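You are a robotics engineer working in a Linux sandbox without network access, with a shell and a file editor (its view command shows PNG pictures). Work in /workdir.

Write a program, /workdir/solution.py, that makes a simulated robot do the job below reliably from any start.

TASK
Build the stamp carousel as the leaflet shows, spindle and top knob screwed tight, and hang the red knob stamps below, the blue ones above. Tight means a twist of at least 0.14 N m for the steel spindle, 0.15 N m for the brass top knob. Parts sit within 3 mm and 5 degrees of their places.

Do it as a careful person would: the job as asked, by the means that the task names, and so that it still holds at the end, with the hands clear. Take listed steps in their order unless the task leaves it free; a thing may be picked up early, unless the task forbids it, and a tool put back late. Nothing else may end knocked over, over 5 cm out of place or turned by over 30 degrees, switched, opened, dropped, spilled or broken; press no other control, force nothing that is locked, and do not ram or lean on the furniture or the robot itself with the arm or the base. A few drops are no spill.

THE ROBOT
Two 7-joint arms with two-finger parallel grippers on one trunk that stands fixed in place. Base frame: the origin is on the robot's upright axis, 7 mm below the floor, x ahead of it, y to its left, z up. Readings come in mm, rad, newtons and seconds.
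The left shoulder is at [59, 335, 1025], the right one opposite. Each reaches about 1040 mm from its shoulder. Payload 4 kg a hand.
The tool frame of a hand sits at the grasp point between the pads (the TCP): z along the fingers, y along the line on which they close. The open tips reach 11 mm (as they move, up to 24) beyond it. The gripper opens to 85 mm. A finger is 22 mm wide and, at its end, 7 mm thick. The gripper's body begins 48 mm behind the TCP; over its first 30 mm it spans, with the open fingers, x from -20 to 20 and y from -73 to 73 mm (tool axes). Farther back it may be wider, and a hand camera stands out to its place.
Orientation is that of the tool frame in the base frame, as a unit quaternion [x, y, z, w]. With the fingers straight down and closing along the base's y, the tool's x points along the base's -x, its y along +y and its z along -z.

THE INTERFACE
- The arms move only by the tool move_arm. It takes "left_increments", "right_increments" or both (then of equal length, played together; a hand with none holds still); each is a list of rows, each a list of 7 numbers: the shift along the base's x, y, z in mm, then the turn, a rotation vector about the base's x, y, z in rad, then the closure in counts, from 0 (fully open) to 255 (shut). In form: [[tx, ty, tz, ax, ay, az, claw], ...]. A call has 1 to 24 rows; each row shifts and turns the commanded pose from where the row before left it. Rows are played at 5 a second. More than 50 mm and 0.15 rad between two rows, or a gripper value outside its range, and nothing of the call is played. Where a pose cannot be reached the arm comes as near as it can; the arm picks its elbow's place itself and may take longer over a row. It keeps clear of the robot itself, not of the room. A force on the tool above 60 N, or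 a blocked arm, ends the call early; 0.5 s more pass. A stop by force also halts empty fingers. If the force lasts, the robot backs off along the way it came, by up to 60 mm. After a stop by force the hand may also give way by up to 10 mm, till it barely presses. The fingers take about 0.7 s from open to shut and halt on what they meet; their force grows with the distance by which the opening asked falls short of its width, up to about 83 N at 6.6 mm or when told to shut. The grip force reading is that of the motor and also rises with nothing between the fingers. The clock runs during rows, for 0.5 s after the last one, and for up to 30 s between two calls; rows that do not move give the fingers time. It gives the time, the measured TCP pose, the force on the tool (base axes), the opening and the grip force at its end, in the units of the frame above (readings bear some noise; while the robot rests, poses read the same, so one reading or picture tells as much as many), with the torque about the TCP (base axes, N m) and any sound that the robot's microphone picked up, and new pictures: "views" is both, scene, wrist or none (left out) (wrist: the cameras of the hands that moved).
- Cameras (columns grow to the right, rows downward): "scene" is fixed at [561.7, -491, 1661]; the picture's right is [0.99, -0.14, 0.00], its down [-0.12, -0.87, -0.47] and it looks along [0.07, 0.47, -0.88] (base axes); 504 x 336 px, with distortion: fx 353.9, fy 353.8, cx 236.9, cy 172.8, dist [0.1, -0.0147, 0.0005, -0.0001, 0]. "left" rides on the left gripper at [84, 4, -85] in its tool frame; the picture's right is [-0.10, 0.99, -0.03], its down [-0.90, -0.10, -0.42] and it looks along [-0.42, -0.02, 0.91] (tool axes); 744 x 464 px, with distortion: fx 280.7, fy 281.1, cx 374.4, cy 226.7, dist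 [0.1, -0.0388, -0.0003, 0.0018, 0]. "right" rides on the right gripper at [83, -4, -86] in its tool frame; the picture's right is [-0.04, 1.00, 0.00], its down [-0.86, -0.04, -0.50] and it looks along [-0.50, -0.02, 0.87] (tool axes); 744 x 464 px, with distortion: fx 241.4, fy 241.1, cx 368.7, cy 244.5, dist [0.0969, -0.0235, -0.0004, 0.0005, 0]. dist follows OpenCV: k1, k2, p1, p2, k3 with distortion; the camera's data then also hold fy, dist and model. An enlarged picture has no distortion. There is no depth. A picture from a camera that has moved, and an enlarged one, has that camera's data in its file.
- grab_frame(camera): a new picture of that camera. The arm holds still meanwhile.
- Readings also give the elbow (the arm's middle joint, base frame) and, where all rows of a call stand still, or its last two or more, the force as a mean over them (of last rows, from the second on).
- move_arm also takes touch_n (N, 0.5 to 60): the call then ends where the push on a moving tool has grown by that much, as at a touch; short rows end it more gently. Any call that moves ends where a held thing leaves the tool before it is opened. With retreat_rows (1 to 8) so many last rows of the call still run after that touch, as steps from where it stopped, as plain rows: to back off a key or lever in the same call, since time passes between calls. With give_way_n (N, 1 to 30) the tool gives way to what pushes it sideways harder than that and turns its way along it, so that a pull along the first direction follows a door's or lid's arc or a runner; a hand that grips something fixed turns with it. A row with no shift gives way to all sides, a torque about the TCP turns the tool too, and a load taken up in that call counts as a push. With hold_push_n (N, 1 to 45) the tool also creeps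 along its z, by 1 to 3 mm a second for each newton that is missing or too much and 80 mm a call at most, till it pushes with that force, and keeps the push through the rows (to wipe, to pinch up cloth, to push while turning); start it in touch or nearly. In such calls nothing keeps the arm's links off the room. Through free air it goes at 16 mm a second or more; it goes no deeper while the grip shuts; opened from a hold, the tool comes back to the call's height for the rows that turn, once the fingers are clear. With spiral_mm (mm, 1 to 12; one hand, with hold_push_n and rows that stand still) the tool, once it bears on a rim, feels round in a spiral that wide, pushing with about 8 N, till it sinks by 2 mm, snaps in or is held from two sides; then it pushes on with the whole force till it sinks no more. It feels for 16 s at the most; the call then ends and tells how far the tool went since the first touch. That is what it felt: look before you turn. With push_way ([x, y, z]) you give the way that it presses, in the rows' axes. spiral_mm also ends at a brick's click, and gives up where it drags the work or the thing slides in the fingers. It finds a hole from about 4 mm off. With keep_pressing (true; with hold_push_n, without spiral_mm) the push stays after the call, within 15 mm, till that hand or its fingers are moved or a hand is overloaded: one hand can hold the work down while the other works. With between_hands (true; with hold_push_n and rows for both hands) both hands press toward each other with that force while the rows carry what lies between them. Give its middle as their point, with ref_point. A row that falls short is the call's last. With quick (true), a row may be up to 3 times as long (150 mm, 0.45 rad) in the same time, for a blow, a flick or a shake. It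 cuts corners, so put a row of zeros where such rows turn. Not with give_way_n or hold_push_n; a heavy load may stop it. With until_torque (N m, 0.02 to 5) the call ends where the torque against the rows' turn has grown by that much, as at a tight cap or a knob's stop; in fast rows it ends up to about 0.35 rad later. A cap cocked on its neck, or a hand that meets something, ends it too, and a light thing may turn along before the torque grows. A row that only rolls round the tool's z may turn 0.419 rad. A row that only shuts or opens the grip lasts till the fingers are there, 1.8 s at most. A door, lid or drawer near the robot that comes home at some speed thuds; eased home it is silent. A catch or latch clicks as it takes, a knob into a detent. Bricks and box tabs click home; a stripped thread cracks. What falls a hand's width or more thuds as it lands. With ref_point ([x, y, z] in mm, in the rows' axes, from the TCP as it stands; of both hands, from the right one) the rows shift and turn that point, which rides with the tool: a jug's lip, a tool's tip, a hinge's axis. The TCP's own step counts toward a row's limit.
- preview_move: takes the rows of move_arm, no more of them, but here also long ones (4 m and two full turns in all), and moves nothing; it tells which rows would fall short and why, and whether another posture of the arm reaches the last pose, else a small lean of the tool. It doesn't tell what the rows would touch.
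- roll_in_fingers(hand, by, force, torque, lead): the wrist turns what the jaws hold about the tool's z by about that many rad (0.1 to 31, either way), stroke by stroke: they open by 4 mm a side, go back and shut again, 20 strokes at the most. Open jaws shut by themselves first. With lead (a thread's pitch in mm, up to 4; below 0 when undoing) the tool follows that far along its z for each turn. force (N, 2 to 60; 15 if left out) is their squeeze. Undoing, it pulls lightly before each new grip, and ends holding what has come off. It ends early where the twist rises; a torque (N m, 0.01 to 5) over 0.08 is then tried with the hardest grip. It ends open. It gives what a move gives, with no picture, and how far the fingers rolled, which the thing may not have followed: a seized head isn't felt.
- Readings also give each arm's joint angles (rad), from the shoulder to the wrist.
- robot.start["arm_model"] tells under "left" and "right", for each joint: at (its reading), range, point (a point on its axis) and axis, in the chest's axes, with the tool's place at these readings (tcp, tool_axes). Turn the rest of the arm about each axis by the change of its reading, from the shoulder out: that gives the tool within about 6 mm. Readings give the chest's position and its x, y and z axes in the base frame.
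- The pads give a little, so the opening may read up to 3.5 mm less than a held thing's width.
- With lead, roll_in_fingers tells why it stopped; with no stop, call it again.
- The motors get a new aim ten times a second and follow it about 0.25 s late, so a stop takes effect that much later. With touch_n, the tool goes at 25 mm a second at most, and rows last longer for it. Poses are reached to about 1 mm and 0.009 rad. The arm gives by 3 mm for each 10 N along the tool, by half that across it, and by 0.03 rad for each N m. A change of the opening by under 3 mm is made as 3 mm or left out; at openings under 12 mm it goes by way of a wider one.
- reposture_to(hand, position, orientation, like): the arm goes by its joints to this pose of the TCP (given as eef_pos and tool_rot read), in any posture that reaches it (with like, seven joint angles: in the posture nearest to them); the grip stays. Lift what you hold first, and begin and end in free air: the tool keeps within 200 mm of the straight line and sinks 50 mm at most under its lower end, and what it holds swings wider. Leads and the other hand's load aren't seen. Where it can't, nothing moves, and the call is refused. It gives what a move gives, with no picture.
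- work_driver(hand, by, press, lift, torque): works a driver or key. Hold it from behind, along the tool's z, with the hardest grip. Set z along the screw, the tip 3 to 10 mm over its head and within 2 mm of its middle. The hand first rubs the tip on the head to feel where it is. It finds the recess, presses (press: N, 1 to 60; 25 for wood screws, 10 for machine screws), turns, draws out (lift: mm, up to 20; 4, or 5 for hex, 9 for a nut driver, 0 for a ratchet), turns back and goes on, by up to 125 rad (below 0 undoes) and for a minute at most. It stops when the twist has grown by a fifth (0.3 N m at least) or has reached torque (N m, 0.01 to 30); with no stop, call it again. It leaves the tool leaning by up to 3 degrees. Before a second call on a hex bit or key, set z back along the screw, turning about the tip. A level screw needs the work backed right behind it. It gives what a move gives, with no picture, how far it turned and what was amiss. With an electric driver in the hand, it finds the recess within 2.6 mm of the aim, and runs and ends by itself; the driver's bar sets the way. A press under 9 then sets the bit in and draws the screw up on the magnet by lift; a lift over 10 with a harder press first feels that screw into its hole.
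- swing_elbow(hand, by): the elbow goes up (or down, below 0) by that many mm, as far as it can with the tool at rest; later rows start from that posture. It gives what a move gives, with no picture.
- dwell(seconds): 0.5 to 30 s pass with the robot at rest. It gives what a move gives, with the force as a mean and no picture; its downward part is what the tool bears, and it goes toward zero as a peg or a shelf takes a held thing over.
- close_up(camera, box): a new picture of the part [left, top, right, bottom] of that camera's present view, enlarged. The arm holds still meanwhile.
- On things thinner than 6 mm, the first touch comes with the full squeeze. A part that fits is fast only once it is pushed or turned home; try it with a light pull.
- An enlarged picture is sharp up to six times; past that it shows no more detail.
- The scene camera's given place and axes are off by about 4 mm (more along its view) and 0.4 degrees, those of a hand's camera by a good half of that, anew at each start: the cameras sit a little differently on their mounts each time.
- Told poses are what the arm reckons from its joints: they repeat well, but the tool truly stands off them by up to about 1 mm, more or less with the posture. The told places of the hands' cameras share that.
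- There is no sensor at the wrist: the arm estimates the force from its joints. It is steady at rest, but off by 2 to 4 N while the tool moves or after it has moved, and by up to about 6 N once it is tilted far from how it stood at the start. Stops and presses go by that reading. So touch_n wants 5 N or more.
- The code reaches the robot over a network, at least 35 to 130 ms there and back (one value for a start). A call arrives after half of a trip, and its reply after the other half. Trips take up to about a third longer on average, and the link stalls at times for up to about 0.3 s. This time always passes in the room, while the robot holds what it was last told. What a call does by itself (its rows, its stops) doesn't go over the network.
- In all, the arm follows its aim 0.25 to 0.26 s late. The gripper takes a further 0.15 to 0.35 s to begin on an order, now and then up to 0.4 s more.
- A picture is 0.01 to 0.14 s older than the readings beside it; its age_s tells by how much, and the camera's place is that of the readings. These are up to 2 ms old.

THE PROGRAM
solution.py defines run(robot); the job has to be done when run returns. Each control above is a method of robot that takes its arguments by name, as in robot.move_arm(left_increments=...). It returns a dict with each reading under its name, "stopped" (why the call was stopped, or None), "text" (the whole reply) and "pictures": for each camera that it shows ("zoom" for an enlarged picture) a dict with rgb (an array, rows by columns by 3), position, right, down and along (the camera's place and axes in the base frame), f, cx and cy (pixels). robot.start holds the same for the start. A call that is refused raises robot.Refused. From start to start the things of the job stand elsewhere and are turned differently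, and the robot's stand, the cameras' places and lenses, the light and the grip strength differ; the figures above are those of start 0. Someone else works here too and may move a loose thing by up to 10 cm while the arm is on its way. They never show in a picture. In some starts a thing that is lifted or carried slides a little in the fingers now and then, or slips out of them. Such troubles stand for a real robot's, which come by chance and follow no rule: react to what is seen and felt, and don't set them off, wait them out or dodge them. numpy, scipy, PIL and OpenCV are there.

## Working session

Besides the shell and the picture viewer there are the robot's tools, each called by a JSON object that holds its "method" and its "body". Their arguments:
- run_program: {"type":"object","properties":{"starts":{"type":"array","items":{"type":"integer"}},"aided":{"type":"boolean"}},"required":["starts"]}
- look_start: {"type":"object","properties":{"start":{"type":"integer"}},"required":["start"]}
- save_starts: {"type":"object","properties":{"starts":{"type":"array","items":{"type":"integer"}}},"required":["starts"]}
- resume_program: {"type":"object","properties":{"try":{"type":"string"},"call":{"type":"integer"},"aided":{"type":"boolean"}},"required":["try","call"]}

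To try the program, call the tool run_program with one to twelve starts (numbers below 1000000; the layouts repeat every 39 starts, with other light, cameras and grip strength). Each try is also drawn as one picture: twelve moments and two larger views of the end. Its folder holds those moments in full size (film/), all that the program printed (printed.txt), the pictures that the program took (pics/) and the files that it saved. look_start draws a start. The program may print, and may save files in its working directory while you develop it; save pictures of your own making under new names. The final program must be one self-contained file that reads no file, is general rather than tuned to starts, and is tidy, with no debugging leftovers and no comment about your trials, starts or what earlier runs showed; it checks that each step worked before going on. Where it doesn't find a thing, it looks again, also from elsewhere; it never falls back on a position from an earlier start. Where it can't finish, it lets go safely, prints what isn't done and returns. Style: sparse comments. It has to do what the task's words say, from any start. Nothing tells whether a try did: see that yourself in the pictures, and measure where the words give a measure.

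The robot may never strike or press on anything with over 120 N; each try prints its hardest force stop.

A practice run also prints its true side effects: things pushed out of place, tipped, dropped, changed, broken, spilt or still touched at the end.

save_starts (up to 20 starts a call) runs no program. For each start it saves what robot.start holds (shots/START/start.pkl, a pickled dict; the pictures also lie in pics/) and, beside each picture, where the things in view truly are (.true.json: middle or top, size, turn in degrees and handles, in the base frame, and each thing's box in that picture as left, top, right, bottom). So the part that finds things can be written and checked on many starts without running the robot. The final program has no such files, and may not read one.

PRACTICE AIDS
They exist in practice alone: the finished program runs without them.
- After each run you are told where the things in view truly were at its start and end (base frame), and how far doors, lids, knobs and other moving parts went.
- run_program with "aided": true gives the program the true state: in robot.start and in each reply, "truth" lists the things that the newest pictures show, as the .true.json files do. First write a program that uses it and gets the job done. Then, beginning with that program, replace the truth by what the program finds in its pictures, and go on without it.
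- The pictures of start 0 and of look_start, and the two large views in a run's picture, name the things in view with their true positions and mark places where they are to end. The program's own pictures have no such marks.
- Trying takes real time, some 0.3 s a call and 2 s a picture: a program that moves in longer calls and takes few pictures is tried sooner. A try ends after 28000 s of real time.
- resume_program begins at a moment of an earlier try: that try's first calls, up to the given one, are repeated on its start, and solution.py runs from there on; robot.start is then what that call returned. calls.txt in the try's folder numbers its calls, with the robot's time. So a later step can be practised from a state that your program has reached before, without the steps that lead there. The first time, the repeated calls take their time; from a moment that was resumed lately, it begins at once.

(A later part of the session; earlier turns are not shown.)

```bash
cd /workdir && cat dev/src/70_job.py
```

```text
# ---------------------------------------------------------------- the job

SEAT = {SPINDLE: 24, BRASS_TUBE: 42, LARGE_WHEEL: 94, BLACK_TUBE: 118, SMALL_WHEEL: 180, KNOB: 205}
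SCREWED = {SPINDLE: 35, KNOB: 15}  # the squeeze with which they are run down
TIGHT = 0.2  # N m: more than is asked for, as the reading is rough
SLANTS = {SPINDLE: [0], KNOB: [0], BRASS_TUBE: [0.4, 0.46], LARGE_WHEEL: [0.4, 0.46]}
STAMPS = {LARGE_WHEEL: RED_STAMP, SMALL_WHEEL: BLUE_STAMP}
ATTEMPTS = 8
DETOUR = 8.0  # the cost of moving a part twice
SHORT = 2.0  # how far from its slot's end a stamp may hang
PROUD = 9.0  # how far above its seat a part may rest before it is screwed down
HEMMING = 130.0  # within this distance a thing may be in the way of a grasp
ANY_SLANT = [0, 0.2, -0.2, 0.4, -0.4, 0.6, -0.6]
LEANS = np.array([-0.5, -0.25, 0, 0.25, 0.5, 0.65, 0.8, 0.95])
SURVEY = [(500, 110, 1.57, 0), (580, 80, 3.14, 0.3), (400, 90, 3.14, 0.22), (580, 320, 3.14, 0.3),
          (490, 330, 4.6, 0)]


class Job:
    def __init__(self, robot):
        self.link = Link(robot)
        self.arms = [Arm(self.link, side) for side in ("left", "right")]
        self.bench = Bench()
        self.built, self.hung, self.short, self.tight = {}, {}, {}, set()
        self.failures, self.whims, self.dice = 0, {}, np.random.default_rng(0)

    def whim(self, *choice):
        """A random cost of a choice, so that each new attempt at a step differs from the last."""
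        return self.failures * self.whims.setdefault((self.failures, *choice), self.dice.random())

    def other(self, arm):
        return self.arms[arm is self.arms[0]]

    @property
    def core(self):
        return [self.bench.foot, *self.built.values()]

    @property
    def wheels(self):
        return [part for part in self.core if part.shape.slots]

    @property
    def carousel(self):
        return [*self.core, *self.hung.values()]

    def loose(self, shape=None):
        taken = self.carousel + [arm.held for arm in self.arms]
        return [part for part in self.bench.parts if shape in (None, part.shape) and part not in taken]

    def from_axis(self, points):
        return norm((points - self.bench.foot.pose.p)[..., :2]) / self.bench.scale

    def blockers(self, shape, way):
        """The loose parts that a part of this shape would brush on its way."""
        course = np.linspace(way[0].p, way[-1].p, 8)

        def blocks(part):
            tall = part.skin()[part.skin()[:, 2] > course[:, 2].min() - 3]
            return (norm((tall[:, None] - course)[..., :2]) < shape.radius * part.scale + 5).any()
        return list(filter(blocks, self.loose()))

    # ------------------------------------------------------------ moving

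    def travel(self, arm, goal):
        for stretch, afresh in ((710, False), (660, False), (690, True)):
            if afresh:
                self.start_afresh(arm)
            path = Planner(self, arm, arm.held).route(goal, stretch)
            if arm.can_follow(path):
                return arm.follow(path + [goal] * 2)
        raise OutOfReach("the way is out of reach")

    def start_afresh(self, arm):
        """Lifts a hand over everything and takes its arm to an easy posture."""
        height = self.bench.mat.p[2] + 355
        with contextlib.suppress(OutOfReach):
            arm.go(arm.eased(arm.aim.shifted(max(0.0, height - arm.aim.p[2]) * UP), 330, 690))
        if arm.pose.p[2] > height - 60:
            arm.reposture(tool_pose([460, arm.sign * 400, height], np.pi))

    def park(self, arm):
        """Takes a hand aside, to where its camera watches the carousel."""
        foot = self.bench.foot
        if arm.perch is None:
            x, y, z = foot.pose.p
            position = np.array([np.clip(x - 50, 430, 520), arm.sign * max(arm.sign * y + 370, 370), z + 300])
            arm.perch = arm.viewpoint(position, foot.pose.p + box([-60, 60], [-60, 60], [20, 150, 280]))
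        if norm(arm.aim.p - arm.perch.p) > 1:
            self.travel(arm, arm.perch)
            arm.unwind()

    def call_in(self, arm):
        self.park(self.other(arm))
        return arm

    # ------------------------------------------------------------ looking

    def overview(self, offset=0.0):
        """Pictures of the whole table from both hands, and of their open pads."""
        views, pad_views = [], []
        for arm in self.arms:
            if self.bench.parts:
                self.park(arm)
            else:
                aside = tool_pose([460, arm.sign * 420, 1060], np.pi)
                try:
                    arm.shift(max(0.0, 1050 - arm.aim.p[2]) * UP)
                    arm.sweep_to(aside)
                except OutOfReach:
                    arm.reposture(aside)
                arm.unwind()
        for arm in self.arms:
            aside = arm.aim
            for x, y, yaw, lean in SURVEY:
                arm.claw = arm.counts(NARROW if lean else WIDE)
                arm.sweep_to(tool_pose([x - abs(offset) / 2, arm.sign * (y + offset), 1040], arm.sign * yaw, -lean * Y))
                views.append(arm.look())
                if not lean and not self.bench.parts:
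                    pad_views.append(arm.look(arm.pose.to_world(box([-16, 16], [-58, 58], [-20, 18]))))
            arm.claw = arm.counts(NARROW)
            arm.sweep_to(aside)
            arm.unwind()
        return views, pad_views

    def survey(self):
        bench = self.bench
        bench.parts = []
        views, pad_views = self.overview(20.0 * self.failures)
        for arm in self.arms:
            arm.mount = np.zeros(6)
            fit([(Pads(view), view) for view in pad_views if view.arm is arm],
                {arm: spread([1.8, 1.8, 4], 0, arm.bracket.R)}, (4, 2, 1, 0.8), jump=arm)
        for view in views:
            view.remount()
        bench.find_mat(views)
        bench.find_foot(views)
        bench.take_stock(views, [RED_STAMP, LARGE_WHEEL, SMALL_WHEEL])
        bench.calibrate(views, pad_views)
        bench.take_stock(views)
        bench.take_stock(views, upright=False)
        bench.calibrate(views, pad_views)
        bench.foot.pose = Pose(bench.foot.pose.p)
        NOTE("survey", bench.scale, bench.mat.p, bench.foot.pose.p, [a.mount[:3] for a in self.arms], [k.name for k in KIT if bench.missing(k)])  # DEV

    def look_again(self):
        """Checks all parts from new places and searches for those that are not where they were."""
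        bench = self.bench
        views, _ = self.overview(self.dice.uniform(-20, 60))
        shifts = square(108, 3)
        shift = shifts[sum(likeness(part, views, shifts) for part in [bench.foot, *self.wheels]).argmax()]
        if norm(shift) > 4:
            self.shift_carousel(shift)
            for arm in self.arms:
                arm.perch = None
        for part in self.loose():
            if rating(settle(part, views, spread(2, 0.03), bench.parts), views) < LIKELY + 0.05:
                bench.parts.remove(part)
        if self.wheels:
            self.review()
        bench.take_stock(views)
        bench.take_stock(views, upright=False)
        NOTE("again", shift, [k.name for k in KIT if bench.missing(k)])  # DEV

    def review(self):
        """Takes both hands clear and checks every slot."""
        for arm in self.arms:
            self.park(arm)
        self.check_slots(self.arms[0], self.wheels)

    def look_around(self, spot, half):
        """Pictures of a place from three sides."""
        arm = self.call_in(self.arms[int(spot[1] < 0)])
        region = spot + box([-half, half], [-half, half], [-25, 25])
        arm.claw = arm.counts(NARROW)
        views = []
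        for aside in ([-70, -110], [-10, 0], [-70, 110]):
            x, y = spot[:2] + aside
            position = np.array([np.clip(x, 330, 620), y, self.bench.mat.p[2] + 280])
            self.travel(arm, arm.viewpoint(position, region))
            views.append(arm.look(region))
        return views

    def inspect(self, part):
        """Makes sure how a part lies that does not plainly stand upright."""
        bench = self.bench
        views = self.look_around(part.middle, part.shape.span + 15)
        bench.parts.remove(part)
        rated, found = bench.identify(part, views, thorough=True)
        NOTE("inspect", part.shape.name, rated, found.middle, found.pose.tilt / DEG); SNAP("inspect", views, [found])  # DEV
        if rated < LIKELY:
            raise Trouble(f"the {part.shape.name} is not where it was")
        found.inspected = True
        bench.parts.append(found)

    def find_moved(self, part):
        """Searches round the place from which a part has gone."""
        bench = self.bench
        views = self.look_around(part.middle, 140)
        bench.parts.remove(part)
        spots = part.middle + square(100, 50)
        if not bench.search(part.shape, views, 1, spots, [0 * UP]):
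            bench.search(part.shape, views, 1, spots, fallen(part.shape))

    def stock(self, shape):
        """The loose parts of a shape, each well enough known to be picked up."""
        for _ in range(2):
            if not self.loose(shape):
                self.look_again()
        if not self.loose(shape):
            raise GiveUp(f"no {shape.name} was found")
        for part in self.loose(shape):
            afloat = abs(part.pose.p[2] - self.bench.ground(part.pose.p))
            if not part.inspected and (part.pose.tilt > 4 * DEG or afloat > 3 or part.quality < 0.55):
                self.inspect(part)
        return self.loose(shape)

    def shift_carousel(self, by):
        for part in self.carousel:
            part.pose = part.pose.shifted(by)

    def set_wheel(self, wheel, pose):
        """Gives a wheel a pose and takes its stamps along; returns them all."""
        wheel.pose = pose
        places = [place for place in self.hung if place[0] is wheel]
        for place in places:
            self.hung[place].pose = hanging(*place, self.short.get(place, 0.0))
        return [wheel, *(self.hung[place] for place in places)]

    def watch(self, arm, doubted=None):
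        """Pictures from both hands of the carousel and of a part in doubt, and what may hide things in them."""
        core = [part for part in self.core if part is not doubted]
        points = np.vstack([part.skin() for part in [*self.carousel, doubted] if part])
        points = (points[:, None] + box([-6, 6], [-6, 6], [-6, 6])).reshape(-1, 3)
        views = [hand.look(points) for hand in (arm, self.other(arm))]
        others = self.bench.parts + [views[0].hand]
        for view in views:
            fit([(part, view) for part in core], {view: spread([1.5, 1.5, 0.8], 0, view.tool.R.T)}, (3, 1.5),
                others, jump=view)
        slack = {view: spread(0.6, 0.0005) for view in views}
        for wheel in [part for part in core if part.shape.slots]:
            backing = [(sum(support(part, views, others) for part in self.set_wheel(wheel, pose)), pose)
                       for pose in turns(wheel)]
            self.set_wheel(wheel, best_first(backing)[0][1])
            slack[wheel] = spread(0.2, [0.005, 0.005, 0.015])
        fit(list(itertools.product(core, views)), slack, (2, 1.2, 0.8), others)
        NOTE("  watch", views[0].tool.R @ views[0].error[:3], views[1].error[:3], [round(p.quality, 2) for p in self.core], [w.pose.yaw / DEG for w in self.wheels])  # DEV
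        if max(part.quality for part in core) < 0.42:
            SNAP("lost", views, self.carousel, others)  # DEV
            raise Lost("the carousel is not where it was")
        drift = views[0].tool.R @ views[0].error[:3]
        self.shift_carousel(-drift)
        for view in views:
            view.error[:3] -= drift @ view.tool.R
            view.remount()
        return views, others

    def sight(self, arm, in_the_open=True):
        """Measures how the held part and the carousel stand to each other."""
        part = arm.held
        part.pose = arm.pose @ arm.hold
        views, others = self.watch(arm, part)
        tool = views[0].tool
        expected = part.pose = tool @ arm.hold
        band, rest = part.at(part.shape.grip[0]), [other for other in others if other is not part]
        wobble = 0.035 if part.shape in STAMPS.values() else 0.015

        def reading(pose, doubt):
            slack = spread([doubt, 0.5, 1.5 * doubt], [wobble, 0.03 * doubt, wobble], tool.R, part.middle - band)
            found = settle(part.placed(pose), views, slack, rest, 2 + doubt)
            return found.quality * (found.evidence > 25), found.pose
        best = reading(expected, 1)
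        if best[0] < 0.65 and in_the_open:
            swung = [expected.turned(angle * tool.R[:, 1], band).shifted(-sunk * UP)
                     for angle in np.arange(-8, 9) * 2.5 / max(part.shape.span, 35) for sunk in (0, 3, 6)]
            swung.sort(key=lambda pose: -support(part.placed(pose), views, rest))
            rival = best_first([reading(expected, 3)] + [reading(pose, 2) for pose in swung[:2]])[0]
            best = rival if rival[0] > max(best[0] + 0.04, 0.54) else best
        part.quality, part.pose = best
        NOTE("  sight", part.quality, (tool.inverse() @ part.pose).p - arm.hold.p, part.pose.tilt / DEG); SNAP("sight", views, self.carousel + [part], others)  # DEV
        if part.quality < (0.4 if in_the_open else LIKELY):
            part.pose = expected
            self.feel_grip(arm)
            if in_the_open:
                raise Trouble(f"the {part.shape.name} is not seen well in the hand")
        arm.hold = tool.inverse() @ part.pose

    def feel_grip(self, arm):
        part = arm.held
        arm.grip(part.width - part.shape.grip[2] - 3.5)
        if arm.width < part.width - part.shape.grip[2] - 2:
            raise Slipped(f"the {part.shape.name} is no longer in the hand")
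        arm.grip(part.width - part.shape.grip[2])

    # ------------------------------------------------------------ handling

    def reach_round(self, arm, part, slant):
        """Brings the open fingers round a part, after a last look at it."""
        self.call_in(arm)
        arm.claw = arm.counts(opening(part))
        _, poses = Planner(self, arm, part, opening(part)).grasp(slant)
        if not poses:
            raise Trouble(f"there is no room to grasp the {part.shape.name}")
        grasp = poses[-1]
        back = part.pose.axis if part.pose.tilt < 0.6 and part not in self.hung.values() else -grasp.axis
        self.travel(arm, grasp.shifted((part.shape.height - part.shape.grip[0] + 36) * back))
        before = part.at(part.shape.grip[0])
        view = arm.look(part.middle + (part.skin() - part.middle) * 1.3)
        found = settle(part.placed(part.pose), [view], spread([2, 2, 0.4], [0.01, 0.01, 0.03]),
                       [other for other in self.bench.parts if other is not part])
        moved = found.at(part.shape.grip[0]) - before
        NOTE("pick", part.shape.name, arm.side, slant, before, moved, found.quality); SNAP("pick", [view], [found])  # DEV
        if found.quality < 0.45 or norm(moved) > 5:
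< truncated lines 313-448 >
...0.1) + DETOUR * (abs(slant) > STEEPEST - 0.06)
                grips.append((cost, arm, slant, part.pose))
        *grip, part.pose = min(grips, key=lambda grip: grip[0])
        return grip

    def move_over(self, part, then=None):
        """Stands up a fallen part, takes one out of the way or into better reach; or else frees it."""
        for near in sorted(self.loose(), key=lambda other: norm(other.middle - part.middle))[:3]:
            cost, arm, slant = self.best_grip(near)
            NOTE("move over", near.shape.name, cost, slant)  # DEV
            if cost < NEVER and norm(near.middle - part.middle) < HEMMING:
                self.pick(arm, near, slant)
                return self.put_down(arm, then, None if near is part else part)
            if near is part and self.from_axis(part.middle) < HEMMING and self.shove(part):
                return self.find_moved(part)
        raise Trouble(f"there is no room to grasp the {part.shape.name}")

    def shove(self, part):
        """Pushes a part away from the carousel with shut fingers. False if there is no room for that."""
        outward = unit((part.middle - self.bench.foot.pose.p) * [1, 1, 0])
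        ways = 60 * heading(bearing(outward) + np.linspace(-1.5, 1.5, 9))
        ways = [way for way in ways if self.bench.off_mat(part.middle + way) < -20
                and set(self.blockers(part.shape, [part.pose, part.pose.shifted(1.4 * way)])) <= {part}]
        plans = [(*Planner(self, arm, part, 1.0).shove(ways, outward), arm) for arm in self.arms]
        _, poses, arm = min(plans, key=lambda plan: plan[0])
        NOTE("shove", len(ways), [plan[0] for plan in plans], poses and [p.p for p in poses])  # DEV
        if poses:
            self.call_in(arm).claw = arm.counts(1.0)
            self.travel(arm, poses[0])
            if not arm.go(poses[1], 5, touch_n=8):
                arm.go(poses[-1], 3, touch_n=8)
            arm.shift(poses[0].p - poses[1].p, 15)
        return bool(poses)

    def bring(self, arm, way, yaws=None):
        _, poses = Planner(self, arm, arm.held, arm.held.width + 10).placing(arm.hold, way, yaws)
        if not poses:
            raise OutOfReach(f"the {arm.held.shape.name} cannot be placed as it is held")
        self.travel(arm, poses[0])

    # ------------------------------------------------------------ the spindle and what goes on it

    def on_axis(self, height):
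        return Pose(self.bench.foot.at(height))

    def wheel_yaws(self, shape):
        """The large wheel's slots face past the loose parts, and one slot of the small wheel is in line with one."""
        if shape is SMALL_WHEEL:
            return self.built[LARGE_WHEEL].pose.yaw + np.arange(20) * np.pi / 10
        yaws = np.arange(60) * 6 * DEG
        wheels = [Part(shape, self.on_axis(SEAT[shape]).turned(yaw * UP), self.bench.scale) for yaw in yaws[:12]]
        blocked = np.tile([sum(len(self.blockers(RED_STAMP, way_in(wheel, slot))) for slot in range(5))
                           for wheel in wheels], 5)
        blocked = 3 * blocked + np.roll(blocked, 1) + np.roll(blocked, -1)
        return yaws[blocked <= blocked.min() + 3 * self.failures]

    def make_room(self):
        for part in self.loose():
            if part.shape is not LARGE_WHEEL and self.from_axis(part.middle) < max(97, 84 + part.shape.radius):
                self.move_over(part)

    def assemble(self, shape):
        if shape not in self.built:
            self.mount(shape)
        arm = min(self.arms, key=lambda arm: self.from_axis(arm.aim.p))
        self.confirm(arm, shape, 7 * (shape in SCREWED))
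        if shape in SCREWED:
            self.tighten(arm, shape)

    def mount(self, shape):
        """Puts a part on the foot's stud or on the spindle."""
        tip = 36 if shape is SPINDLE else 215
        way = [self.on_axis(tip + 16), self.on_axis(SEAT[shape])]
        arm, _ = self.fetch(shape, [way])
        part = arm.held
        with contextlib.suppress(Slipped):  # it may have fallen into place
            self.bring(arm, way, self.wheel_yaws(shape) if shape.slots else None)
            self.align(arm, lambda: self.on_axis(tip + 5), 0.7)
            self.thread(arm, way)
        self.let_go(arm, part, 35 * (UP if arm.aim.tilt > 2.9 else -arm.aim.axis) * (shape not in SCREWED))
        self.built[shape] = part

    def thread(self, arm, way):
        shape = arm.held.shape

        def above(pose):
            return (arm.pose @ arm.hold).p[2] - pose.p[2]
        touched = self.lower(arm, 24)
        past_tip = above(way[0]) < -20
        if above(way[1]) > (PROUD if touched else 6) and past_tip:
            touched = arm.shift((5 - above(way[1])) * UP, 5, touch_n=10)
        if not touched:
            self.lower(arm, above(way[1]) + 4)
        NOTE("  lowered", above(way[1]), arm.reading("ft_force"))  # DEV
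        if above(way[1]) > PROUD:
            self.sight(arm)
            if above(way[1]) > PROUD:
                arm.shift(-above(way[0]) * UP, 8)
                raise Trouble(f"the {shape.name} did not go on")

    def confirm(self, arm, shape, proud=0.0):
        """Checks that a part is on the carousel. True if it sits in its place, or at most so far above it."""
        part = self.built[shape]

        def seat():
            return self.on_axis(SEAT[shape]).turned(part.pose.yaw * UP)
        part.pose = seat().shifted(0.8 * proud * UP)
        views, others = self.watch(arm, part)
        if shape.slots:
            find_slots(part, views, others)
        settle(part, views, spread([0.4, 0.4, 2.5], [0.005, 0.005, 0.03]), others)
        NOTE("  confirm", shape.name, part.pose.p - seat().p, part.quality); SNAP("confirm", views, self.carousel + [part], others)  # DEV
        if part.quality < 0.38:
            self.bench.parts.remove(self.built.pop(shape))
            raise Slipped(f"the {shape.name} is not on the carousel")
        gap, part.pose = part.pose.p[2] - seat().p[2], seat()
        return gap < proud + 2.7

    def tighten(self, arm, shape):
        part = self.built[shape]
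        grasp = part.pose @ grip_on(part, 0)
        if norm(arm.aim.p - grasp.p) > 15:
            arm = min(self.arms, key=lambda arm: Planner(self, arm, part, opening(part)).grasp(0)[0])
            self.reach_round(arm, part, 0)
        arm.go(tool_pose([*arm.aim.p[:2], grasp.p[2] + 1], yaw_and_lean(arm.aim)[0]), 5)
        arm.run_down(SCREWED[shape])
        twists = (arm.wring() for _ in range(6))
        tight = any(min(pair) > TIGHT for pair in itertools.pairwise(twists))
        arm.grip(part.width + 12)
        arm.shift((shape.height - shape.grip[0] + 30) * UP, 15)
        # The pads may slip on the thin spindle below TIGHT. The knob's twist passes through it and proves both.
        if not (self.confirm(arm, shape) and (tight or shape is SPINDLE)):
            raise Trouble(f"the {shape.name} is not screwed down tight")
        if tight:
            self.tight |= {shape, SPINDLE}

    # ------------------------------------------------------------ the stamps

    def hang(self, wheel, slots):
        arm, choice = self.fetch(STAMPS[wheel.shape], [way_in(wheel, slot) for slot in slots])
        slot, rim = slots[choice], wheel.shape.radius - wheel.shape.place
        self.bring(arm, way_in(wheel, slot))
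        self.sight(arm)
        self.carry(arm, way_in(wheel, slot)[0], 10)
        self.carry(arm, hanging(wheel, slot, rim + 8, 5), 5, touch_n=8)
        self.align(arm, lambda: hanging(wheel, slot, rim + 7, 4.5), 1.5)
        self.slide_in(arm, wheel, slot)

    def slide_in(self, arm, wheel, slot):
        part = arm.held
        try:
            self.carry(arm, hanging(wheel, slot, -0.3, 4.5), 2.5, touch_n=6)
            self.sight(arm, in_the_open=False)
            short = norm((part.at(HEAD) - hanging(wheel, slot).p)[:2])
            NOTE("  slid", slot, short, arm.reading("ft_force"))  # DEV
            if short > 5:
                raise Trouble(f"the {part.shape.name} did not slide into its slot")
            askew = wrap(wheel.pose.yaw - self.wheels[0].pose.yaw, np.pi / 10)
            if abs(askew) > 2 * DEG:  # the stamp's neck turns its wheel back into line with the lower one
                self.set_wheel(wheel, wheel.pose.turned(-askew * UP))
            arm.shift(part.placed(hanging(wheel, slot, -0.3, 0.3)).at(HEAD) - part.at(HEAD), 2, touch_n=7)
        except Slipped:
            pass  # it may hang all the same
        except Trouble:
            self.carry(arm, way_in(wheel, slot)[0], 5)
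            raise
        self.let_go(arm, part, -35 * arm.aim.axis)
        self.hung[wheel, slot], self.short[wheel, slot] = part, 0.0
        self.check_slots(arm, [wheel])
        if (wheel, slot) not in self.hung:
            raise Slipped(f"the {part.shape.name} does not hang in its slot")

    def check_slots(self, arm, wheels):
        """Finds which slots hold a stamp, and how far from the slot's end it hangs."""
        views, others = self.watch(arm)
        for place in [(wheel, slot) for wheel in wheels for slot in range(wheel.shape.slots)]:
            known, home = self.hung.get(place), hanging(*place)
            rest = [other for other in others if other is not known]
            guesses = [Part(STAMPS[place[0].shape], hanging(*place, out), self.bench.scale) for out in range(0, 14, 2)]
            found = settle(max(guesses, key=lambda guess: support(guess, views, rest)), views,
                           spread([1.5, 1.2, 0.5], [0.01, 0.01, 0], home.R), rest)
            hue = max(likeness(found, [view], edges=0)[0] for view in views)
            if known or found.quality > 0.3: NOTE("    hung", place[1], home.to_local(found.middle), found.pose.tilt / DEG, found.quality, found.evidence, hue)  # DEV
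            if found.evidence > 30 and found.quality > 0.5 and (known or hue > 0.4):
                if not known:
                    self.hung[place] = found
                    self.bench.parts.append(found)
                self.hung[place].pose, self.short[place] = found.pose, home.to_local(found.at(HEAD))[0]
            elif known and found.evidence > 30 and found.quality < 0.4 and hue < 0.3:
                self.bench.parts.remove(self.hung.pop(place))
        SNAP("hung", views, self.carousel, others)  # DEV

    def push_home(self, wheel, slot):
        """Takes hold of a stamp that hangs short of its slot's end and slides it in."""
        part = self.hung[wheel, slot]
        _, arm, slant = self.best_grip(part)
        self.seize(arm, part, slant)
        del self.hung[wheel, slot]
        arm.shift(4 * UP, 2)
        self.slide_in(arm, wheel, slot)

    # ------------------------------------------------------------ the order of work

    def recover(self, trouble):
        """Where things may have moved, and after every third failure, empties the hands and looks at all anew."""
        slipped = isinstance(trouble, Slipped)
        if slipped or isinstance(trouble, Lost) or self.failures % 3 == 0:
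            for arm in self.arms:
                if arm.held and slipped:
                    self.bench.parts.remove(arm.held)
                    self.let_go(arm, arm.held, -30 * arm.aim.axis)
                elif arm.held:
                    self.put_down(arm)
            self.look_again()

    def persist(self, step, *arguments):
        trouble = None
        for self.failures in range(ATTEMPTS):
            try:
                if trouble and step != self.survey:
                    self.recover(trouble)
                return step(*arguments)
            except Trouble as new:
                print(f"Setback: {new}.")
                trouble = new
        raise trouble

    def next_stamp(self, wheel):
        """Hangs or moves one stamp; False if every slot of the wheel holds one at its end already."""
        empty = [slot for slot in range(wheel.shape.slots) if (wheel, slot) not in self.hung]
        short = [place for place in self.hung if place[0] is wheel and self.short[place] > SHORT]
        if short:
            self.push_home(*short[0])
        elif empty:
            self.hang(wheel, empty)
        return bool(short or empty)

    def fill(self, wheel):
        """True if there was anything to do."""
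        for count in range(3 * wheel.shape.slots):
            if not self.persist(self.next_stamp, wheel):
                return count > 0
        raise Trouble(f"the {STAMPS[wheel.shape].name}s do not stay in their slots")

    def build(self):
        self.persist(self.survey)
        for shape in SEAT:
            if shape is LARGE_WHEEL:
                self.persist(self.make_room)
            self.persist(self.assemble, shape)
            if shape is LARGE_WHEEL:
                self.fill(self.built[LARGE_WHEEL])
        self.fill(self.built[SMALL_WHEEL])
        for _ in range(3):
            self.persist(self.review)
            if not any([self.fill(wheel) for wheel in self.wheels]):
                break

    def stand_clear(self):
        for arm in sorted(self.arms, key=lambda arm: not arm.held):
            if arm.held and self.failures < ATTEMPTS / 2:
                self.put_down(arm)
            elif arm.held:
                arm.shift((self.bench.mat.p[2] - arm.aim.p[2]) * UP, 4, touch_n=8)
                self.let_go(arm, arm.held, -45 * arm.aim.axis)
            if self.bench.parts:
                self.park(arm)

    def undone(self):
        steps = [f"the {shape.name} is not on" for shape in SEAT if shape not in self.built]
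        steps += [f"the {shape.name} is not tight" for shape in SCREWED if shape in self.built.keys() - self.tight]
        for wheel, shape in STAMPS.items():
            home = sum(part.shape is shape and self.short[place] <= SHORT for place, part in self.hung.items())
            if home < wheel.slots:
                steps.append(f"{wheel.slots - home} of the {shape.name}s are not in place")
        return steps


def way_in(wheel, slot):
    """A stamp's pose clear of the wheel's rim before a slot, and at that slot's end."""
    clear = wheel.shape.radius - wheel.shape.place + STAMPS[wheel.shape].radius + 9
    return [hanging(wheel, slot, clear, 5), hanging(wheel, slot)]


def hanging(wheel, slot, out=0.0, up=0.0):
    """The pose of a stamp in a wheel's slot, or so far out of it and above it."""
    angle = wheel.pose.yaw + 2 * np.pi * slot / wheel.shape.slots
    offset = (wheel.shape.place + out) * heading(angle) + (PLATE - HEAD + up) * UP
    return Pose(wheel.pose.p + wheel.scale * offset, turn(angle * UP))


def run(robot):
    job = Job(robot)
    for work in (job.build, functools.partial(job.persist, job.stand_clear)):
        try:
            work()
        except Exception as error:
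            print(f"Stopped: {error}.")
            import traceback; NOTE(traceback.format_exc()[-900:])  # DEV
    undone = job.undone()
    print(f"Not done: {'; '.join(undone)}." if undone else "The carousel is built and all stamps hang on it.")
```

```bash
cd /workdir && sed -n 308,452p dev/src/70_job.py
```

```text
        found = settle(part.placed(part.pose), [view], spread([2, 2, 0.4], [0.01, 0.01, 0.03]),
                       [other for other in self.bench.parts if other is not part])
        moved = found.at(part.shape.grip[0]) - before
        NOTE("pick", part.shape.name, arm.side, slant, before, moved, found.quality); SNAP("pick", [view], [found])  # DEV
        if found.quality < 0.45 or norm(moved) > 5:
            if part in self.loose():
                self.find_moved(part)
            raise Trouble(f"the {part.shape.name} is not where it was")
        part.pose, hover = found.pose, arm.aim
        if arm.go(grasp.shifted(moved), 5, touch_n=9):
            arm.go(hover, 15)
            part.doubt()
            raise Trouble(f"the fingers met something beside the {part.shape.name}")
        return hover

    def seize(self, arm, part, slant):
        hover = self.reach_round(arm, part, slant)
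        arm.grip(part.width - part.shape.grip[2])
        if not -4 < arm.width - part.width < 2.5:
            self.let_go(arm, part, hover.p - arm.aim.p)
            part.doubt()
            raise Trouble(f"the fingers did not close on the {part.shape.name}")
        hold = arm.pose.inverse() @ part.pose
        arm.held, arm.hold = part, hold.shifted(-Y * arm.pose.to_local(part.at(part.shape.grip[0]))[1])

    def pick(self, arm, part, slant):
        self.seize(arm, part, slant)
        outward = unit((part.middle - self.bench.foot.pose.p) * [1, 1, 0])
        overhung = max(0.0, 90 - self.from_axis(part.skin()).min()) * (LARGE_WHEEL in self.built)
        free = arm.aim.shifted(14 * UP + overhung * outward)
        arm.follow(line(arm.aim, free, 5) + [free.shifted(16 * UP)])

    def let_go(self, arm, part, away):
        if arm.held:
            part.pose = arm.pose @ arm.hold
        arm.held = arm.hold = None
        arm.grip(part.width + 10)
        arm.shift(away, 15)

    def put_down(self, arm, then=None, clear_of=None):
        """Puts the held part on a bare spot of the mat, upright if the grip allows, in easy reach of the next arm."""
        bench, part = self.bench, arm.held
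        planner = Planner(self, arm, part, opening(part))
        bench.parts.remove(part)
        room = np.minimum(bench.room(bench.bare), self.from_axis(bench.bare) - 115)
        bench.parts.append(part)
        if clear_of:
            room[norm(bench.bare - clear_of.middle) < HEMMING + 10] = 0

        def drawback(i):
            above = tool_pose(bench.bare[i] + 120 * UP, np.pi)
            return (4 * (then or arm).strain(above) + max(0, 90 - room[i]) / 20
                    + norm(bench.bare[i] - arm.aim.p) / 300)
        spots = bench.bare[sorted(np.flatnonzero(room > part.shape.radius + 15), key=drawback)[:24:3]]
        ways = [0 * UP] if arm.hold.tilt > np.pi - STEEPEST else fallen(part.shape)[:24:2]
        plans = [planner.placing(arm.hold, [bench.resting(part.shape, spot, way).pose])
                 for spot in spots for way in ways]
        _, poses = min(((cost + 0.02 * i, poses) for i, (cost, poses) in enumerate(plans)), key=lambda plan: plan[0],
                       default=(NEVER, None))
        if not poses:
            raise Trouble(f"there is no room to put the {part.shape.name} down")
        goal = poses[0] @ arm.hold
        self.travel(arm, poses[0].shifted(25 * UP))
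        part.pose = arm.pose @ arm.hold
        view = arm.look(part.middle + (part.skin() - part.middle) * 1.4)
        if settle(part, [view], spread([1.5, 0.3, 1.5], [0.01, 0.08, 0.01], view.tool.R), reach=4).quality > LIKELY:
            arm.hold = view.tool.inverse() @ part.pose
        NOTE("put down", part.shape.name, goal.p, part.quality); SNAP("down", [view], [part])  # DEV
        self.carry(arm, goal.shifted(8 * UP), 5, touch_n=8)
        self.lower(arm, 16)
        self.let_go(arm, part, -45 * arm.aim.axis)
        part.doubt()

    def carry(self, arm, goal, step=40.0, **options):
        """Takes the held part straight to a pose, without turning it about its own axis."""
        now = arm.pose @ arm.hold
        tilt = swing(now.axis, goal.axis)
        return arm.go(arm.aim.turned(tilt * (norm(tilt) > DEG / 2), now.p).shifted(goal.p - now.p), step, **options)

    def lower(self, arm, depth):
        """Lowers the held part until it rests on something, and eases off."""
        if arm.shift(-depth * UP, 1.2, touch_n=6):
            arm.shift(0.3 * UP)
            return True
        return False

    def align(self, arm, goal, tolerance):
        """Brings the held part to the pose that goal() names on the carousel, by sight."""
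        for leeway in np.linspace(0, 1, 6):
            self.sight(arm)
            part = arm.held
            error = max(norm((part.at(z) - goal().p)[:2]) for z in (0, min(part.shape.height, 50)))
            self.carry(arm, goal(), 10)
            if error < tolerance + leeway:
                return
        raise Trouble(f"the {arm.held.shape.name} could not be lined up")

    def fetch(self, shape, ways):
        """Picks up a part with the hand that can best take it along one of the ways; returns hand and way."""
        for arm in self.arms:
            if arm.held:
                planner = Planner(self, arm, arm.held, arm.held.width + 10)
                costs = [planner.placing(arm.hold, way)[0] + NEVER * len(self.blockers(shape, way)) for way in ways]
                if arm.held.shape is shape and min(costs) < 15:
                    return arm, int(np.argmin(costs))
                self.put_down(arm)
        for _ in range(6):
            parts = self.stock(shape)
            blockers = [set(self.blockers(shape, way)) for way in ways]
            grips = list(itertools.product(self.arms, SLANTS.get(shape, ANY_SLANT)))
            taking = np.array([[Planner(self, arm, part, opening(part)).grasp(slant)[0] if part.pose.tilt < 0.6
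                                else NEVER for arm, slant in grips] for part in parts])
            placing = np.array([[Planner(self, arm, parts[0], parts[0].width + 10).placing(
                grip_on(parts[0], slant).inverse(), way)[0] + 2 * abs(slant) for arm, slant in grips] for way in ways])
            direct = taking[:, None] + placing
            costs = np.minimum(direct.min(2), placing.min(1) + DETOUR)
            costs += DETOUR * np.array([[len(others - {part}) for others in blockers] for part in parts])
            i, j = min(zip(*linear_sum_assignment(costs)),
                       key=lambda pair: (parts[pair[0]].pose.tilt < 0.6, costs[pair]))
            NOTE("fetch", shape.name, taking[i].min(), placing[j].min(), costs[i, j])  # DEV
            if placing[j].min() >= NEVER:
                raise OutOfReach(f"the place of the {shape.name} is out of reach")
            if blockers[j] - {parts[i]}:
                self.move_over((blockers[j] - {parts[i]}).pop())
            elif direct[i, j].min() > placing[j].min() + DETOUR:
                self.move_over(parts[i], grips[placing[j].argmin()][0])
            else:
                arm, slant = grips[direct[i, j].argmin()]
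                self.pick(arm, parts[i], slant)
                return arm, j
        raise Trouble(f"no good grasp on the {shape.name} was found")

    def best_grip(self, part):
        """Cost, arm and slant of the best grasp of a part that is only to be moved; a tube has no top end."""
        poses, grips = [part.pose], []
        if part.shape in (BRASS_TUBE, BLACK_TUBE) and part.pose.tilt > 0.6:
            poses.append(part.pose.turned(np.pi * part.pose.R[:, 0], part.middle))
        for part.pose, arm in itertools.product(poses, self.arms):
            planner, tilt = Planner(self, arm, part, opening(part)), part.pose.tilt
            for slant in ANY_SLANT if tilt < 0.6 else np.outer([1, -1], tilt - LEANS).ravel():
                cost = planner.grasp(slant)[0] + 2 * abs(slant - 0.1) + DETOUR * (abs(slant) > STEEPEST - 0.06)
                grips.append((cost, arm, slant, part.pose))
        *grip, part.pose = min(grips, key=lambda grip: grip[0])
        return grip
```

```bash
cd /workdir && cat dev/src/60_plan.py; ls runs | tail -20; ls runs/028_start119 | head -30; tail -30 runs/028_start119/notes.txt; cat runs/028_start119/printed.txt | tail
```

```text
# ---------------------------------------------------------------- planning

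NEVER = 1000.0
STEEPEST = 1.15


class Planner:
    """Rates poses of an arm's hand among the things on the table, leaving out the part that it handles."""

    def __init__(self, job, arm, part=None, gap=None):
        self.bench, self.arm, self.part, self.whim = job.bench, arm, part, job.whim
        self.hand, self.other_hand = arm.hand(gap), job.other(arm).aim.p
        self.cloud, self.depth, self.wheels = job.bench.cloud(part), job.bench.depth(part), job.wheels

    def clearance(self, pose, hold=None, fingers=1.0):
        room = min(self.hand.distance(pose.to_local(self.cloud), fingers),
                   self.bench.headroom(pose.to_world(self.hand.corners[2:].reshape(-1, 3)), self.depth).min())
        if hold:
            points, shape = (pose @ hold).to_local(self.cloud) / self.part.scale, self.part.shape
            outside = [norm(points[:, :2]) - shape.radius, abs(points[:, 2] - shape.height / 2) - shape.height / 2]
            room = min(room, np.hypot(*np.maximum(outside, 0)).min())
        return room

    def blind(self, pose):
        """The share of what lies between the fingers that a wheel hides from the hand's camera."""
        points, eye = pose.to_world(box([-8, 0, 8], [0], [10])), pose.to_world(self.arm.bracket.p)
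        return max((wheel.hides(points, eye).mean() for wheel in self.wheels), default=0.0)

    def choose(self, options):
        """The cost of the best of some short lists of poses, and that list."""
        def effort(poses):
            strain = max(self.arm.strain(pose) for pose in poses)
            roll = self.arm.posture(poses[0])[2]
            crossing = max(0.0, -self.arm.sign * poses[0].p[1]) / 150
            whim = self.whim(self.arm) + self.whim(self.arm, round(roll))
            barred = strain > 1.18 or poses[0].tilt < np.pi - STEEPEST
            return 3 * strain ** 2 + 0.05 * roll ** 2 + crossing ** 2 + whim + NEVER * barred
        best = NEVER, None
        for cost, poses in sorted(((effort(poses), poses) for poses in options), key=lambda pair: pair[0]):
            if cost >= best[0]:
                break
            room = min(self.clearance(pose, fingers=3.0) for pose in poses)
            cost += 6 * max(0.0, 1 - room / 16) ** 2 + NEVER * (room < 1.5) + 5 * max(map(self.blind, poses))
            if cost < best[0]:
                best = cost, poses
        return best

    def grasp(self, slant):
        """The best grasp of the part where it lies."""
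        options, grip = [], grip_on(self.part, slant)
        for yaw in level_yaws(self.part.pose, grip.inverse()):
            pose = self.part.pose @ Pose(0 * UP, turn(yaw * UP)) @ grip
            pads = pose.to_world(self.hand.corners[0]) + 2 * pose.axis
            pose = pose.shifted(UP * max(0.0, (self.bench.ground(pads) + 1 - pads[:, 2]).max()))
            options.append([pose.shifted(-45 * pose.axis), pose.shifted(35 * UP), pose])
        return self.choose(options)

    def placing(self, hold, way, yaws=None):
        """The best way for the hand to take the part through some poses, turned as it likes about its axis."""
        yaws = level_yaws(way[0], hold) if yaws is None else yaws
        return self.choose([[pose @ Pose(0 * UP, turn(yaw * UP)) @ hold.inverse() for pose in way] for yaw in yaws])

    def shove(self, ways, outward):
        """The best poses for the finger tips to come down behind the part and push it along one of the ways."""
        options, middle = [], self.part.middle
        for way, lean, yaw, height in itertools.product(ways, (0.35, 0.7, 1.0), YAWS[::2], (9, 20)):
            behind = ((middle - self.part.skin()) @ unit(way)).max() + 18
            hand = tool_pose([*middle[:2], self.bench.ground(middle) + height], yaw, lean * np.cross(UP, outward))
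            if hand.p[2] < middle[2] + 5:
                hand = hand.shifted(-finger_tip(0) * hand.axis - behind * unit(way))
                options.append([hand.shifted(-60 * hand.axis)] + [hand.shifted(t * way) for t in (0, 0.65, 1.3)])
        return self.choose(options)

    def route(self, goal, stretch):
        """The lowest path to the goal that clears everything and, on the way, stretches the arm only so far."""
        arm, start = self.arm, self.arm.aim
        ends = np.array([arm.posture(pose)[0] for pose in (start, goal)])
        aside = np.cross(goal.p - start.p, UP)

        def eased(pose):
            leeway = 0.2 * norm(pose.p - [start.p, goal.p])
            return arm.eased(pose, min(330, *(ends + leeway)), max(stretch, *(ends - leeway)))

        def astray(pose):
            return arm.strain(pose) > 1 or norm(pose.p - self.other_hand) < 280 or self.bench.off_mat(pose.p) > 30

        def passable(pose, bowed):
            if bowed and astray(pose):
                return False
            return self.clearance(pose, arm.hold) > np.clip(norm(pose.p - goal.p) / 2, 3, 18)
        for height in min(start.p[2], goal.p[2]) + np.arange(0, 500, 20):
            a, b = (pose.shifted(max(0.0, height - pose.p[2]) * UP) for pose in (start, goal))
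            for share in (0, 0.2, -0.2, 0.45, -0.45):
                across = arm.sweep(a, b, 20, share * aside)
                if all(passable(eased(pose), share) for pose in across[::-4] + across):
                    path = map(eased, line(start, a) + arm.sweep(a, b, 40, share * aside) + line(b, goal, 30))
                    return [pose for pair in itertools.pairwise([start, *path]) for pose in line(*pair, 48)]
        raise OutOfReach("no free way was found")


def level_yaws(pose, hold):
    """The turns of a hand round a part's axis at which its two fingers are equally high."""
    if np.sin(pose.tilt) < 0.56:
        return YAWS
    return bearing(pose.R[2]) - bearing(hold.R[1]) + np.array([1, -1]) * np.pi / 2


def grip_on(part, slant):
    """The tool's pose in the frame of the part; a slant above 0 leans the part's top toward the camera."""
    height, reach, _ = part.shape.grip
    band = Pose(part.scale * height * UP, DOWN @ turn(slant * Y))
    return band.shifted((reach - finger_tip(part.width)) * band.axis)


def opening(part):
    return part.width + 14


021_start125
021_start126
021_start127
022_start26
023_start26
024_start26
025_start121
026_start26
027_start120
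027_start121
027_start22
027_start28
027_start29
027_start36
028_start119
028_start120
028_start121
028_start22
028_start26
028_start36
calls.txt
film
film.png
log.pkl
notes.txt
pics
printed.txt
s0037_pick.jpg
s0044_sight.jpg
s0047_sight.jpg
s0054_confirm.jpg
s0084_confirm.jpg
s0087_pick.jpg
s0094_sight.jpg
s0097_sight.jpg
s0107_confirm.jpg
s0110_pick.jpg
s0118_sight.jpg
s0121_sight.jpg
s0130_confirm.jpg
s0141_inspect.jpg
s0144_pick.jpg
s0151_sight.jpg
s0155_sight.jpg
s0158_sight.jpg
s0162_sight.jpg
s0167_hung.jpg
s0172_pick.jpg
s0179_sight.jpg
s0183_sight.jpg
405 901s     hung 0 [0.1 -0.5 29.6] 0.288 0.765 173 0.519
405 901s     hung 1 [0.3 -0.7 29.6] 0.0273 0.777 182 0.425
405 901s     hung 2 [0.0 0.2 29.9] 0.222 0.774 164 0.406
405 901s     hung 3 [-0.5 0.5 29.6] 0.0274 0.775 192 0.66
405 901s     hung 4 [0.6 0.3 29.6] 0.264 0.779 174 0.563
405 901s       cand blue stamp 0.364 0.509 [532.5 165.3 777.1] 0.64
405 901s again [0.0 3.0 0.0] (knob)
405 901s >>> Stopped: no knob was found.
405 901s Traceback (most recent call last):
  File "solution.py", line 1867, in run
    work()
    ~~~~^^
  File "solution.py", line 1821, in build
    self.persist(self.assemble, shape)
    ~~~~~~~~~~~~^^^^^^^^^^^^^^^^^^^^^^
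  File "solution.py", line 1793, in persist
    return step(*arguments)
  File "solution.py", line 1635, in assemble
    self.mount(shape)
    ~~~~~~~~~~^^^^^^^
  File "solution.py", line 1645, in mount
    arm, _ = self.fetch(shape, [way])
             ~~~~~~~~~~^^^^^^^^^^^^^^
  File "solution.py", line 1539, in fetch
    parts = self.stock(shape)
  File "solution.py", line 1334, in stock
    raise GiveUp(f"no {shape.name} was found")
<run_path>.GiveUp: no knob was found

405 901s >>> Not done: the knob is not on; 4 of the blue stamps are not in place.
630s Setback: the black tube did not go on.
703s Setback: the part left the fingers.
901s Stopped: no knob was found.
901s Not done: the knob is not on; 4 of the blue stamps are not in place.
```

```bash
cd /workdir && grep -n -A12 "pick knob" runs/028_start119/notes.txt | cut -c1-220; grep -n "knob" runs/028_start119/notes.txt | cut -c1-200 | head; cat dev/logs.py; cat dev/rec.py; sed -n 325,345p runs/028_start119/calls.txt | cut -c1-200
```

```text
155:326 697s pick knob left 0 [370.7 198.3 757.1] [-0.1 -0.3 -0.0] 0.768
156-329 703s      ! move_arm stopped in row 4 (left hand): the held thing left the tool; the comman
157-329 703s >>> Setback: the part left the fingers.
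158-330 704s      ! heard thud
159-357 753s   watch [-0.3 2.5 0.5] [1.6 -1.2 -3.5] (0.57 0.45 0.11 0.69 0.74 0.77) (124.6 16.1)
160-357 753s     hung 0 [0.3 -0.5 29.6] 0.372 0.766 174 0.504
161-357 753s     hung 1 [0.5 -0.6 29.5] 0.0138 0.762 182 0.408
162-357 753s     hung 2 [0.4 0.3 29.9] 0.265 0.744 164 0.457
163-357 753s     hung 3 [-0.4 0.5 29.6] 0.0668 0.75 194 0.662
164-357 753s     hung 4 [0.8 0.4 29.6] 0.334 0.779 174 0.565
165-357 753s again [0.0 0.0 0.0] (knob)
166-381 827s   watch [-0.3 -0.6 -0.5] [2.4 -0.1 -3.0] (0.55 0.44 0.09 0.7 0.74 0.78) (124.6 16.1)
167-381 827s     hung 0 [0.2 -0.5 29.6] 0.239 0.771 174 0.505
13:32 52s       cand knob 0.593 0.639 [370.8 198.1 751.3] 2.5
27:57 145s   roll 8.7 4 [517.5 64.7 934.8] 15.2 None (foot -101 sp 52 knob 213 ((518.0 64.0)))
28:60 186s   roll 8.7 4 [517.8 64.6 933.0] 15.2 None (foot -101 sp 273 knob 213 ((518.0 64.0)))
29:63 227s   roll 8.7 4 [517.3 64.7 931.8] 15.2 None (foot -101 sp 135 knob 213 ((518.0 64.0)))
30:66 268s   roll 8.7 4 [517.5 64.7 930.8] 15.2 None (foot -101 sp 356 knob 213 ((518.0 64.0)))
32:69 317s   roll 8.0 5 [517.8 64.1 929.7] 15.2 the twist at the wrist rose to the torque asked for (foot -101 sp 232 knob 213 ((518.0 64.0)))
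33:74 325s   wring 0.34 (foot -105 sp 226 knob 217 ((518.0 64.0)))
34:79 332s   wring 0.31 (foot -110 sp 226 knob 222 ((518.0 64.0)))
154:323 690s fetch knob 1.0 2.67e-05 1.0
155:326 697s pick knob left 0 [370.7 198.3 757.1] [-0.1 -0.3 -0.0] 0.768
import pickle,cv2,glob
def load(f):
    if not f.endswith('.pkl'): f=(glob.glob(f'/workdir/runs/{f}/log.pkl') or sorted(glob.glob(f'/workdir/runs/{f}*/log.pkl')))[-1]
    out=[]
    with open(f,'rb') as h:
        while True:
            try: n,k,r=pickle.load(h)
            except Exception: break
            out.append((n,k,r))
    return out
def pics(r): return {c:{**p,'rgb':cv2.imdecode(p['rgb'],1)} for c,p in r['pictures'].items()}


# ---- dev recorder
import pickle as _pk
class _Rec:
    def __init__(s,robot):
        s._r=robot; s.Refused=robot.Refused; s.start=robot.start; s._f=open('log.pkl','wb'); s._n=0; s._put('start',{},robot.start)
    def _put(s,name,kw,r):
        r=dict(r); r['pictures']={c:{**p,'rgb':cv2.imencode('.png',p['rgb'],[cv2.IMWRITE_PNG_COMPRESSION,1])[1]} for c,p in r.get('pictures',{}).items()}
        _pk.dump((name,kw,r),s._f); s._f.flush()
    def __getattr__(s,name):
        def f(**kw):
            r=getattr(s._r,name)(**kw); s._n+=1; s._put(name,kw,r)
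            _S['n']=s._n; _S['t']=r.get('time_s',_S['t'])
            if r.get('stopped'): NOTE('     !',name,r['stopped'][:70])
            for k in r:
                if 'sound' in k or 'short' in k or 'heard' in k: NOTE('     !',k,str(r[k])[:300])
            return r
        return f
_run=run
def run(robot):
    _run(_Rec(robot))

_S={'n':0,'t':0,'f':open('notes.txt','w')}
def _fmt(a):
    if isinstance(a,(float,np.floating)): return '%.3g'%a if abs(a)<1 else '%.1f'%a
    if isinstance(a,np.ndarray): return '['+' '.join('%.1f'%v for v in a.ravel())+']'
    if isinstance(a,(list,tuple)): return '('+' '.join(map(_fmt,a))+')'
    return str(a)
def NOTE(*a): _S['f'].write('%d %ds '%(_S['n'],_S['t'])+' '.join(map(_fmt,a))+'\n'); _S['f'].flush()
_print=print
def print(*a): NOTE('>>>',*a); _print('%ds'%_S['t'],*a)
def TRACE(name,score,rated,p):
    if rated>.4: NOTE('      cand',name,score,rated,p.middle,p.pose.tilt/DEG)
def SNAP(name,views,parts,others=None):
    ims=[]
    for v in views:
        im=np.zeros((464,744,3),np.uint8); a=(255*(v.rgb[:464,:744,::-1]/255.)**.8).astype(np.uint8); im[:a.shape[0],:a.shape[1]]=a
        for p in parts:
            for u in v.project(p.seen(v,others or parts)[0]): cv2.circle(im,(int(u[0]*8),int(u[1]*8)),6,(255,0,255),-1,cv2.LINE_AA,3)
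        ims.append(im)
    cv2.imwrite('s%04d_%s.jpg'%(_S['n'],name),np.hstack(ims),[cv2.IMWRITE_JPEG_QUALITY,88])
def YAWS_NOW(arm):
    if 'truth' not in arm.link.robot.start: return ''
    T=arm.link.robot.grab_frame(camera='left' if arm.side=='right' else 'right').get('truth',[])
    g=lambda w:([t['yaw'] for t in T if w in t['name']] or [np.nan])[0]
    return 'foot %.0f sp %.0f knob %.0f'%(g('foot'),(g('spindle')-g('foot'))%360,(g('top knob')-g('foot'))%360),[t['centre'][:2] for t in T if 'foot' in t['name']]
325 697.5 s move_arm
326 697.6 s close_up
327 700.2 s move_arm
328 701.6 s move_arm
329 703.4 s move_arm
330 704.8 s move_arm
331 706.1 s move_arm
332 706.2 s preview_move
333 711.0 s move_arm
334 716.2 s move_arm
335 716.3 s grab_frame
336 720.1 s move_arm
337 720.4 s grab_frame
338 722.4 s move_arm
339 722.5 s grab_frame
340 724.9 s move_arm
341 725.0 s grab_frame
342 728.6 s move_arm
343 728.7 s grab_frame
344 732.1 s move_arm
345 737.3 s move_arm
```

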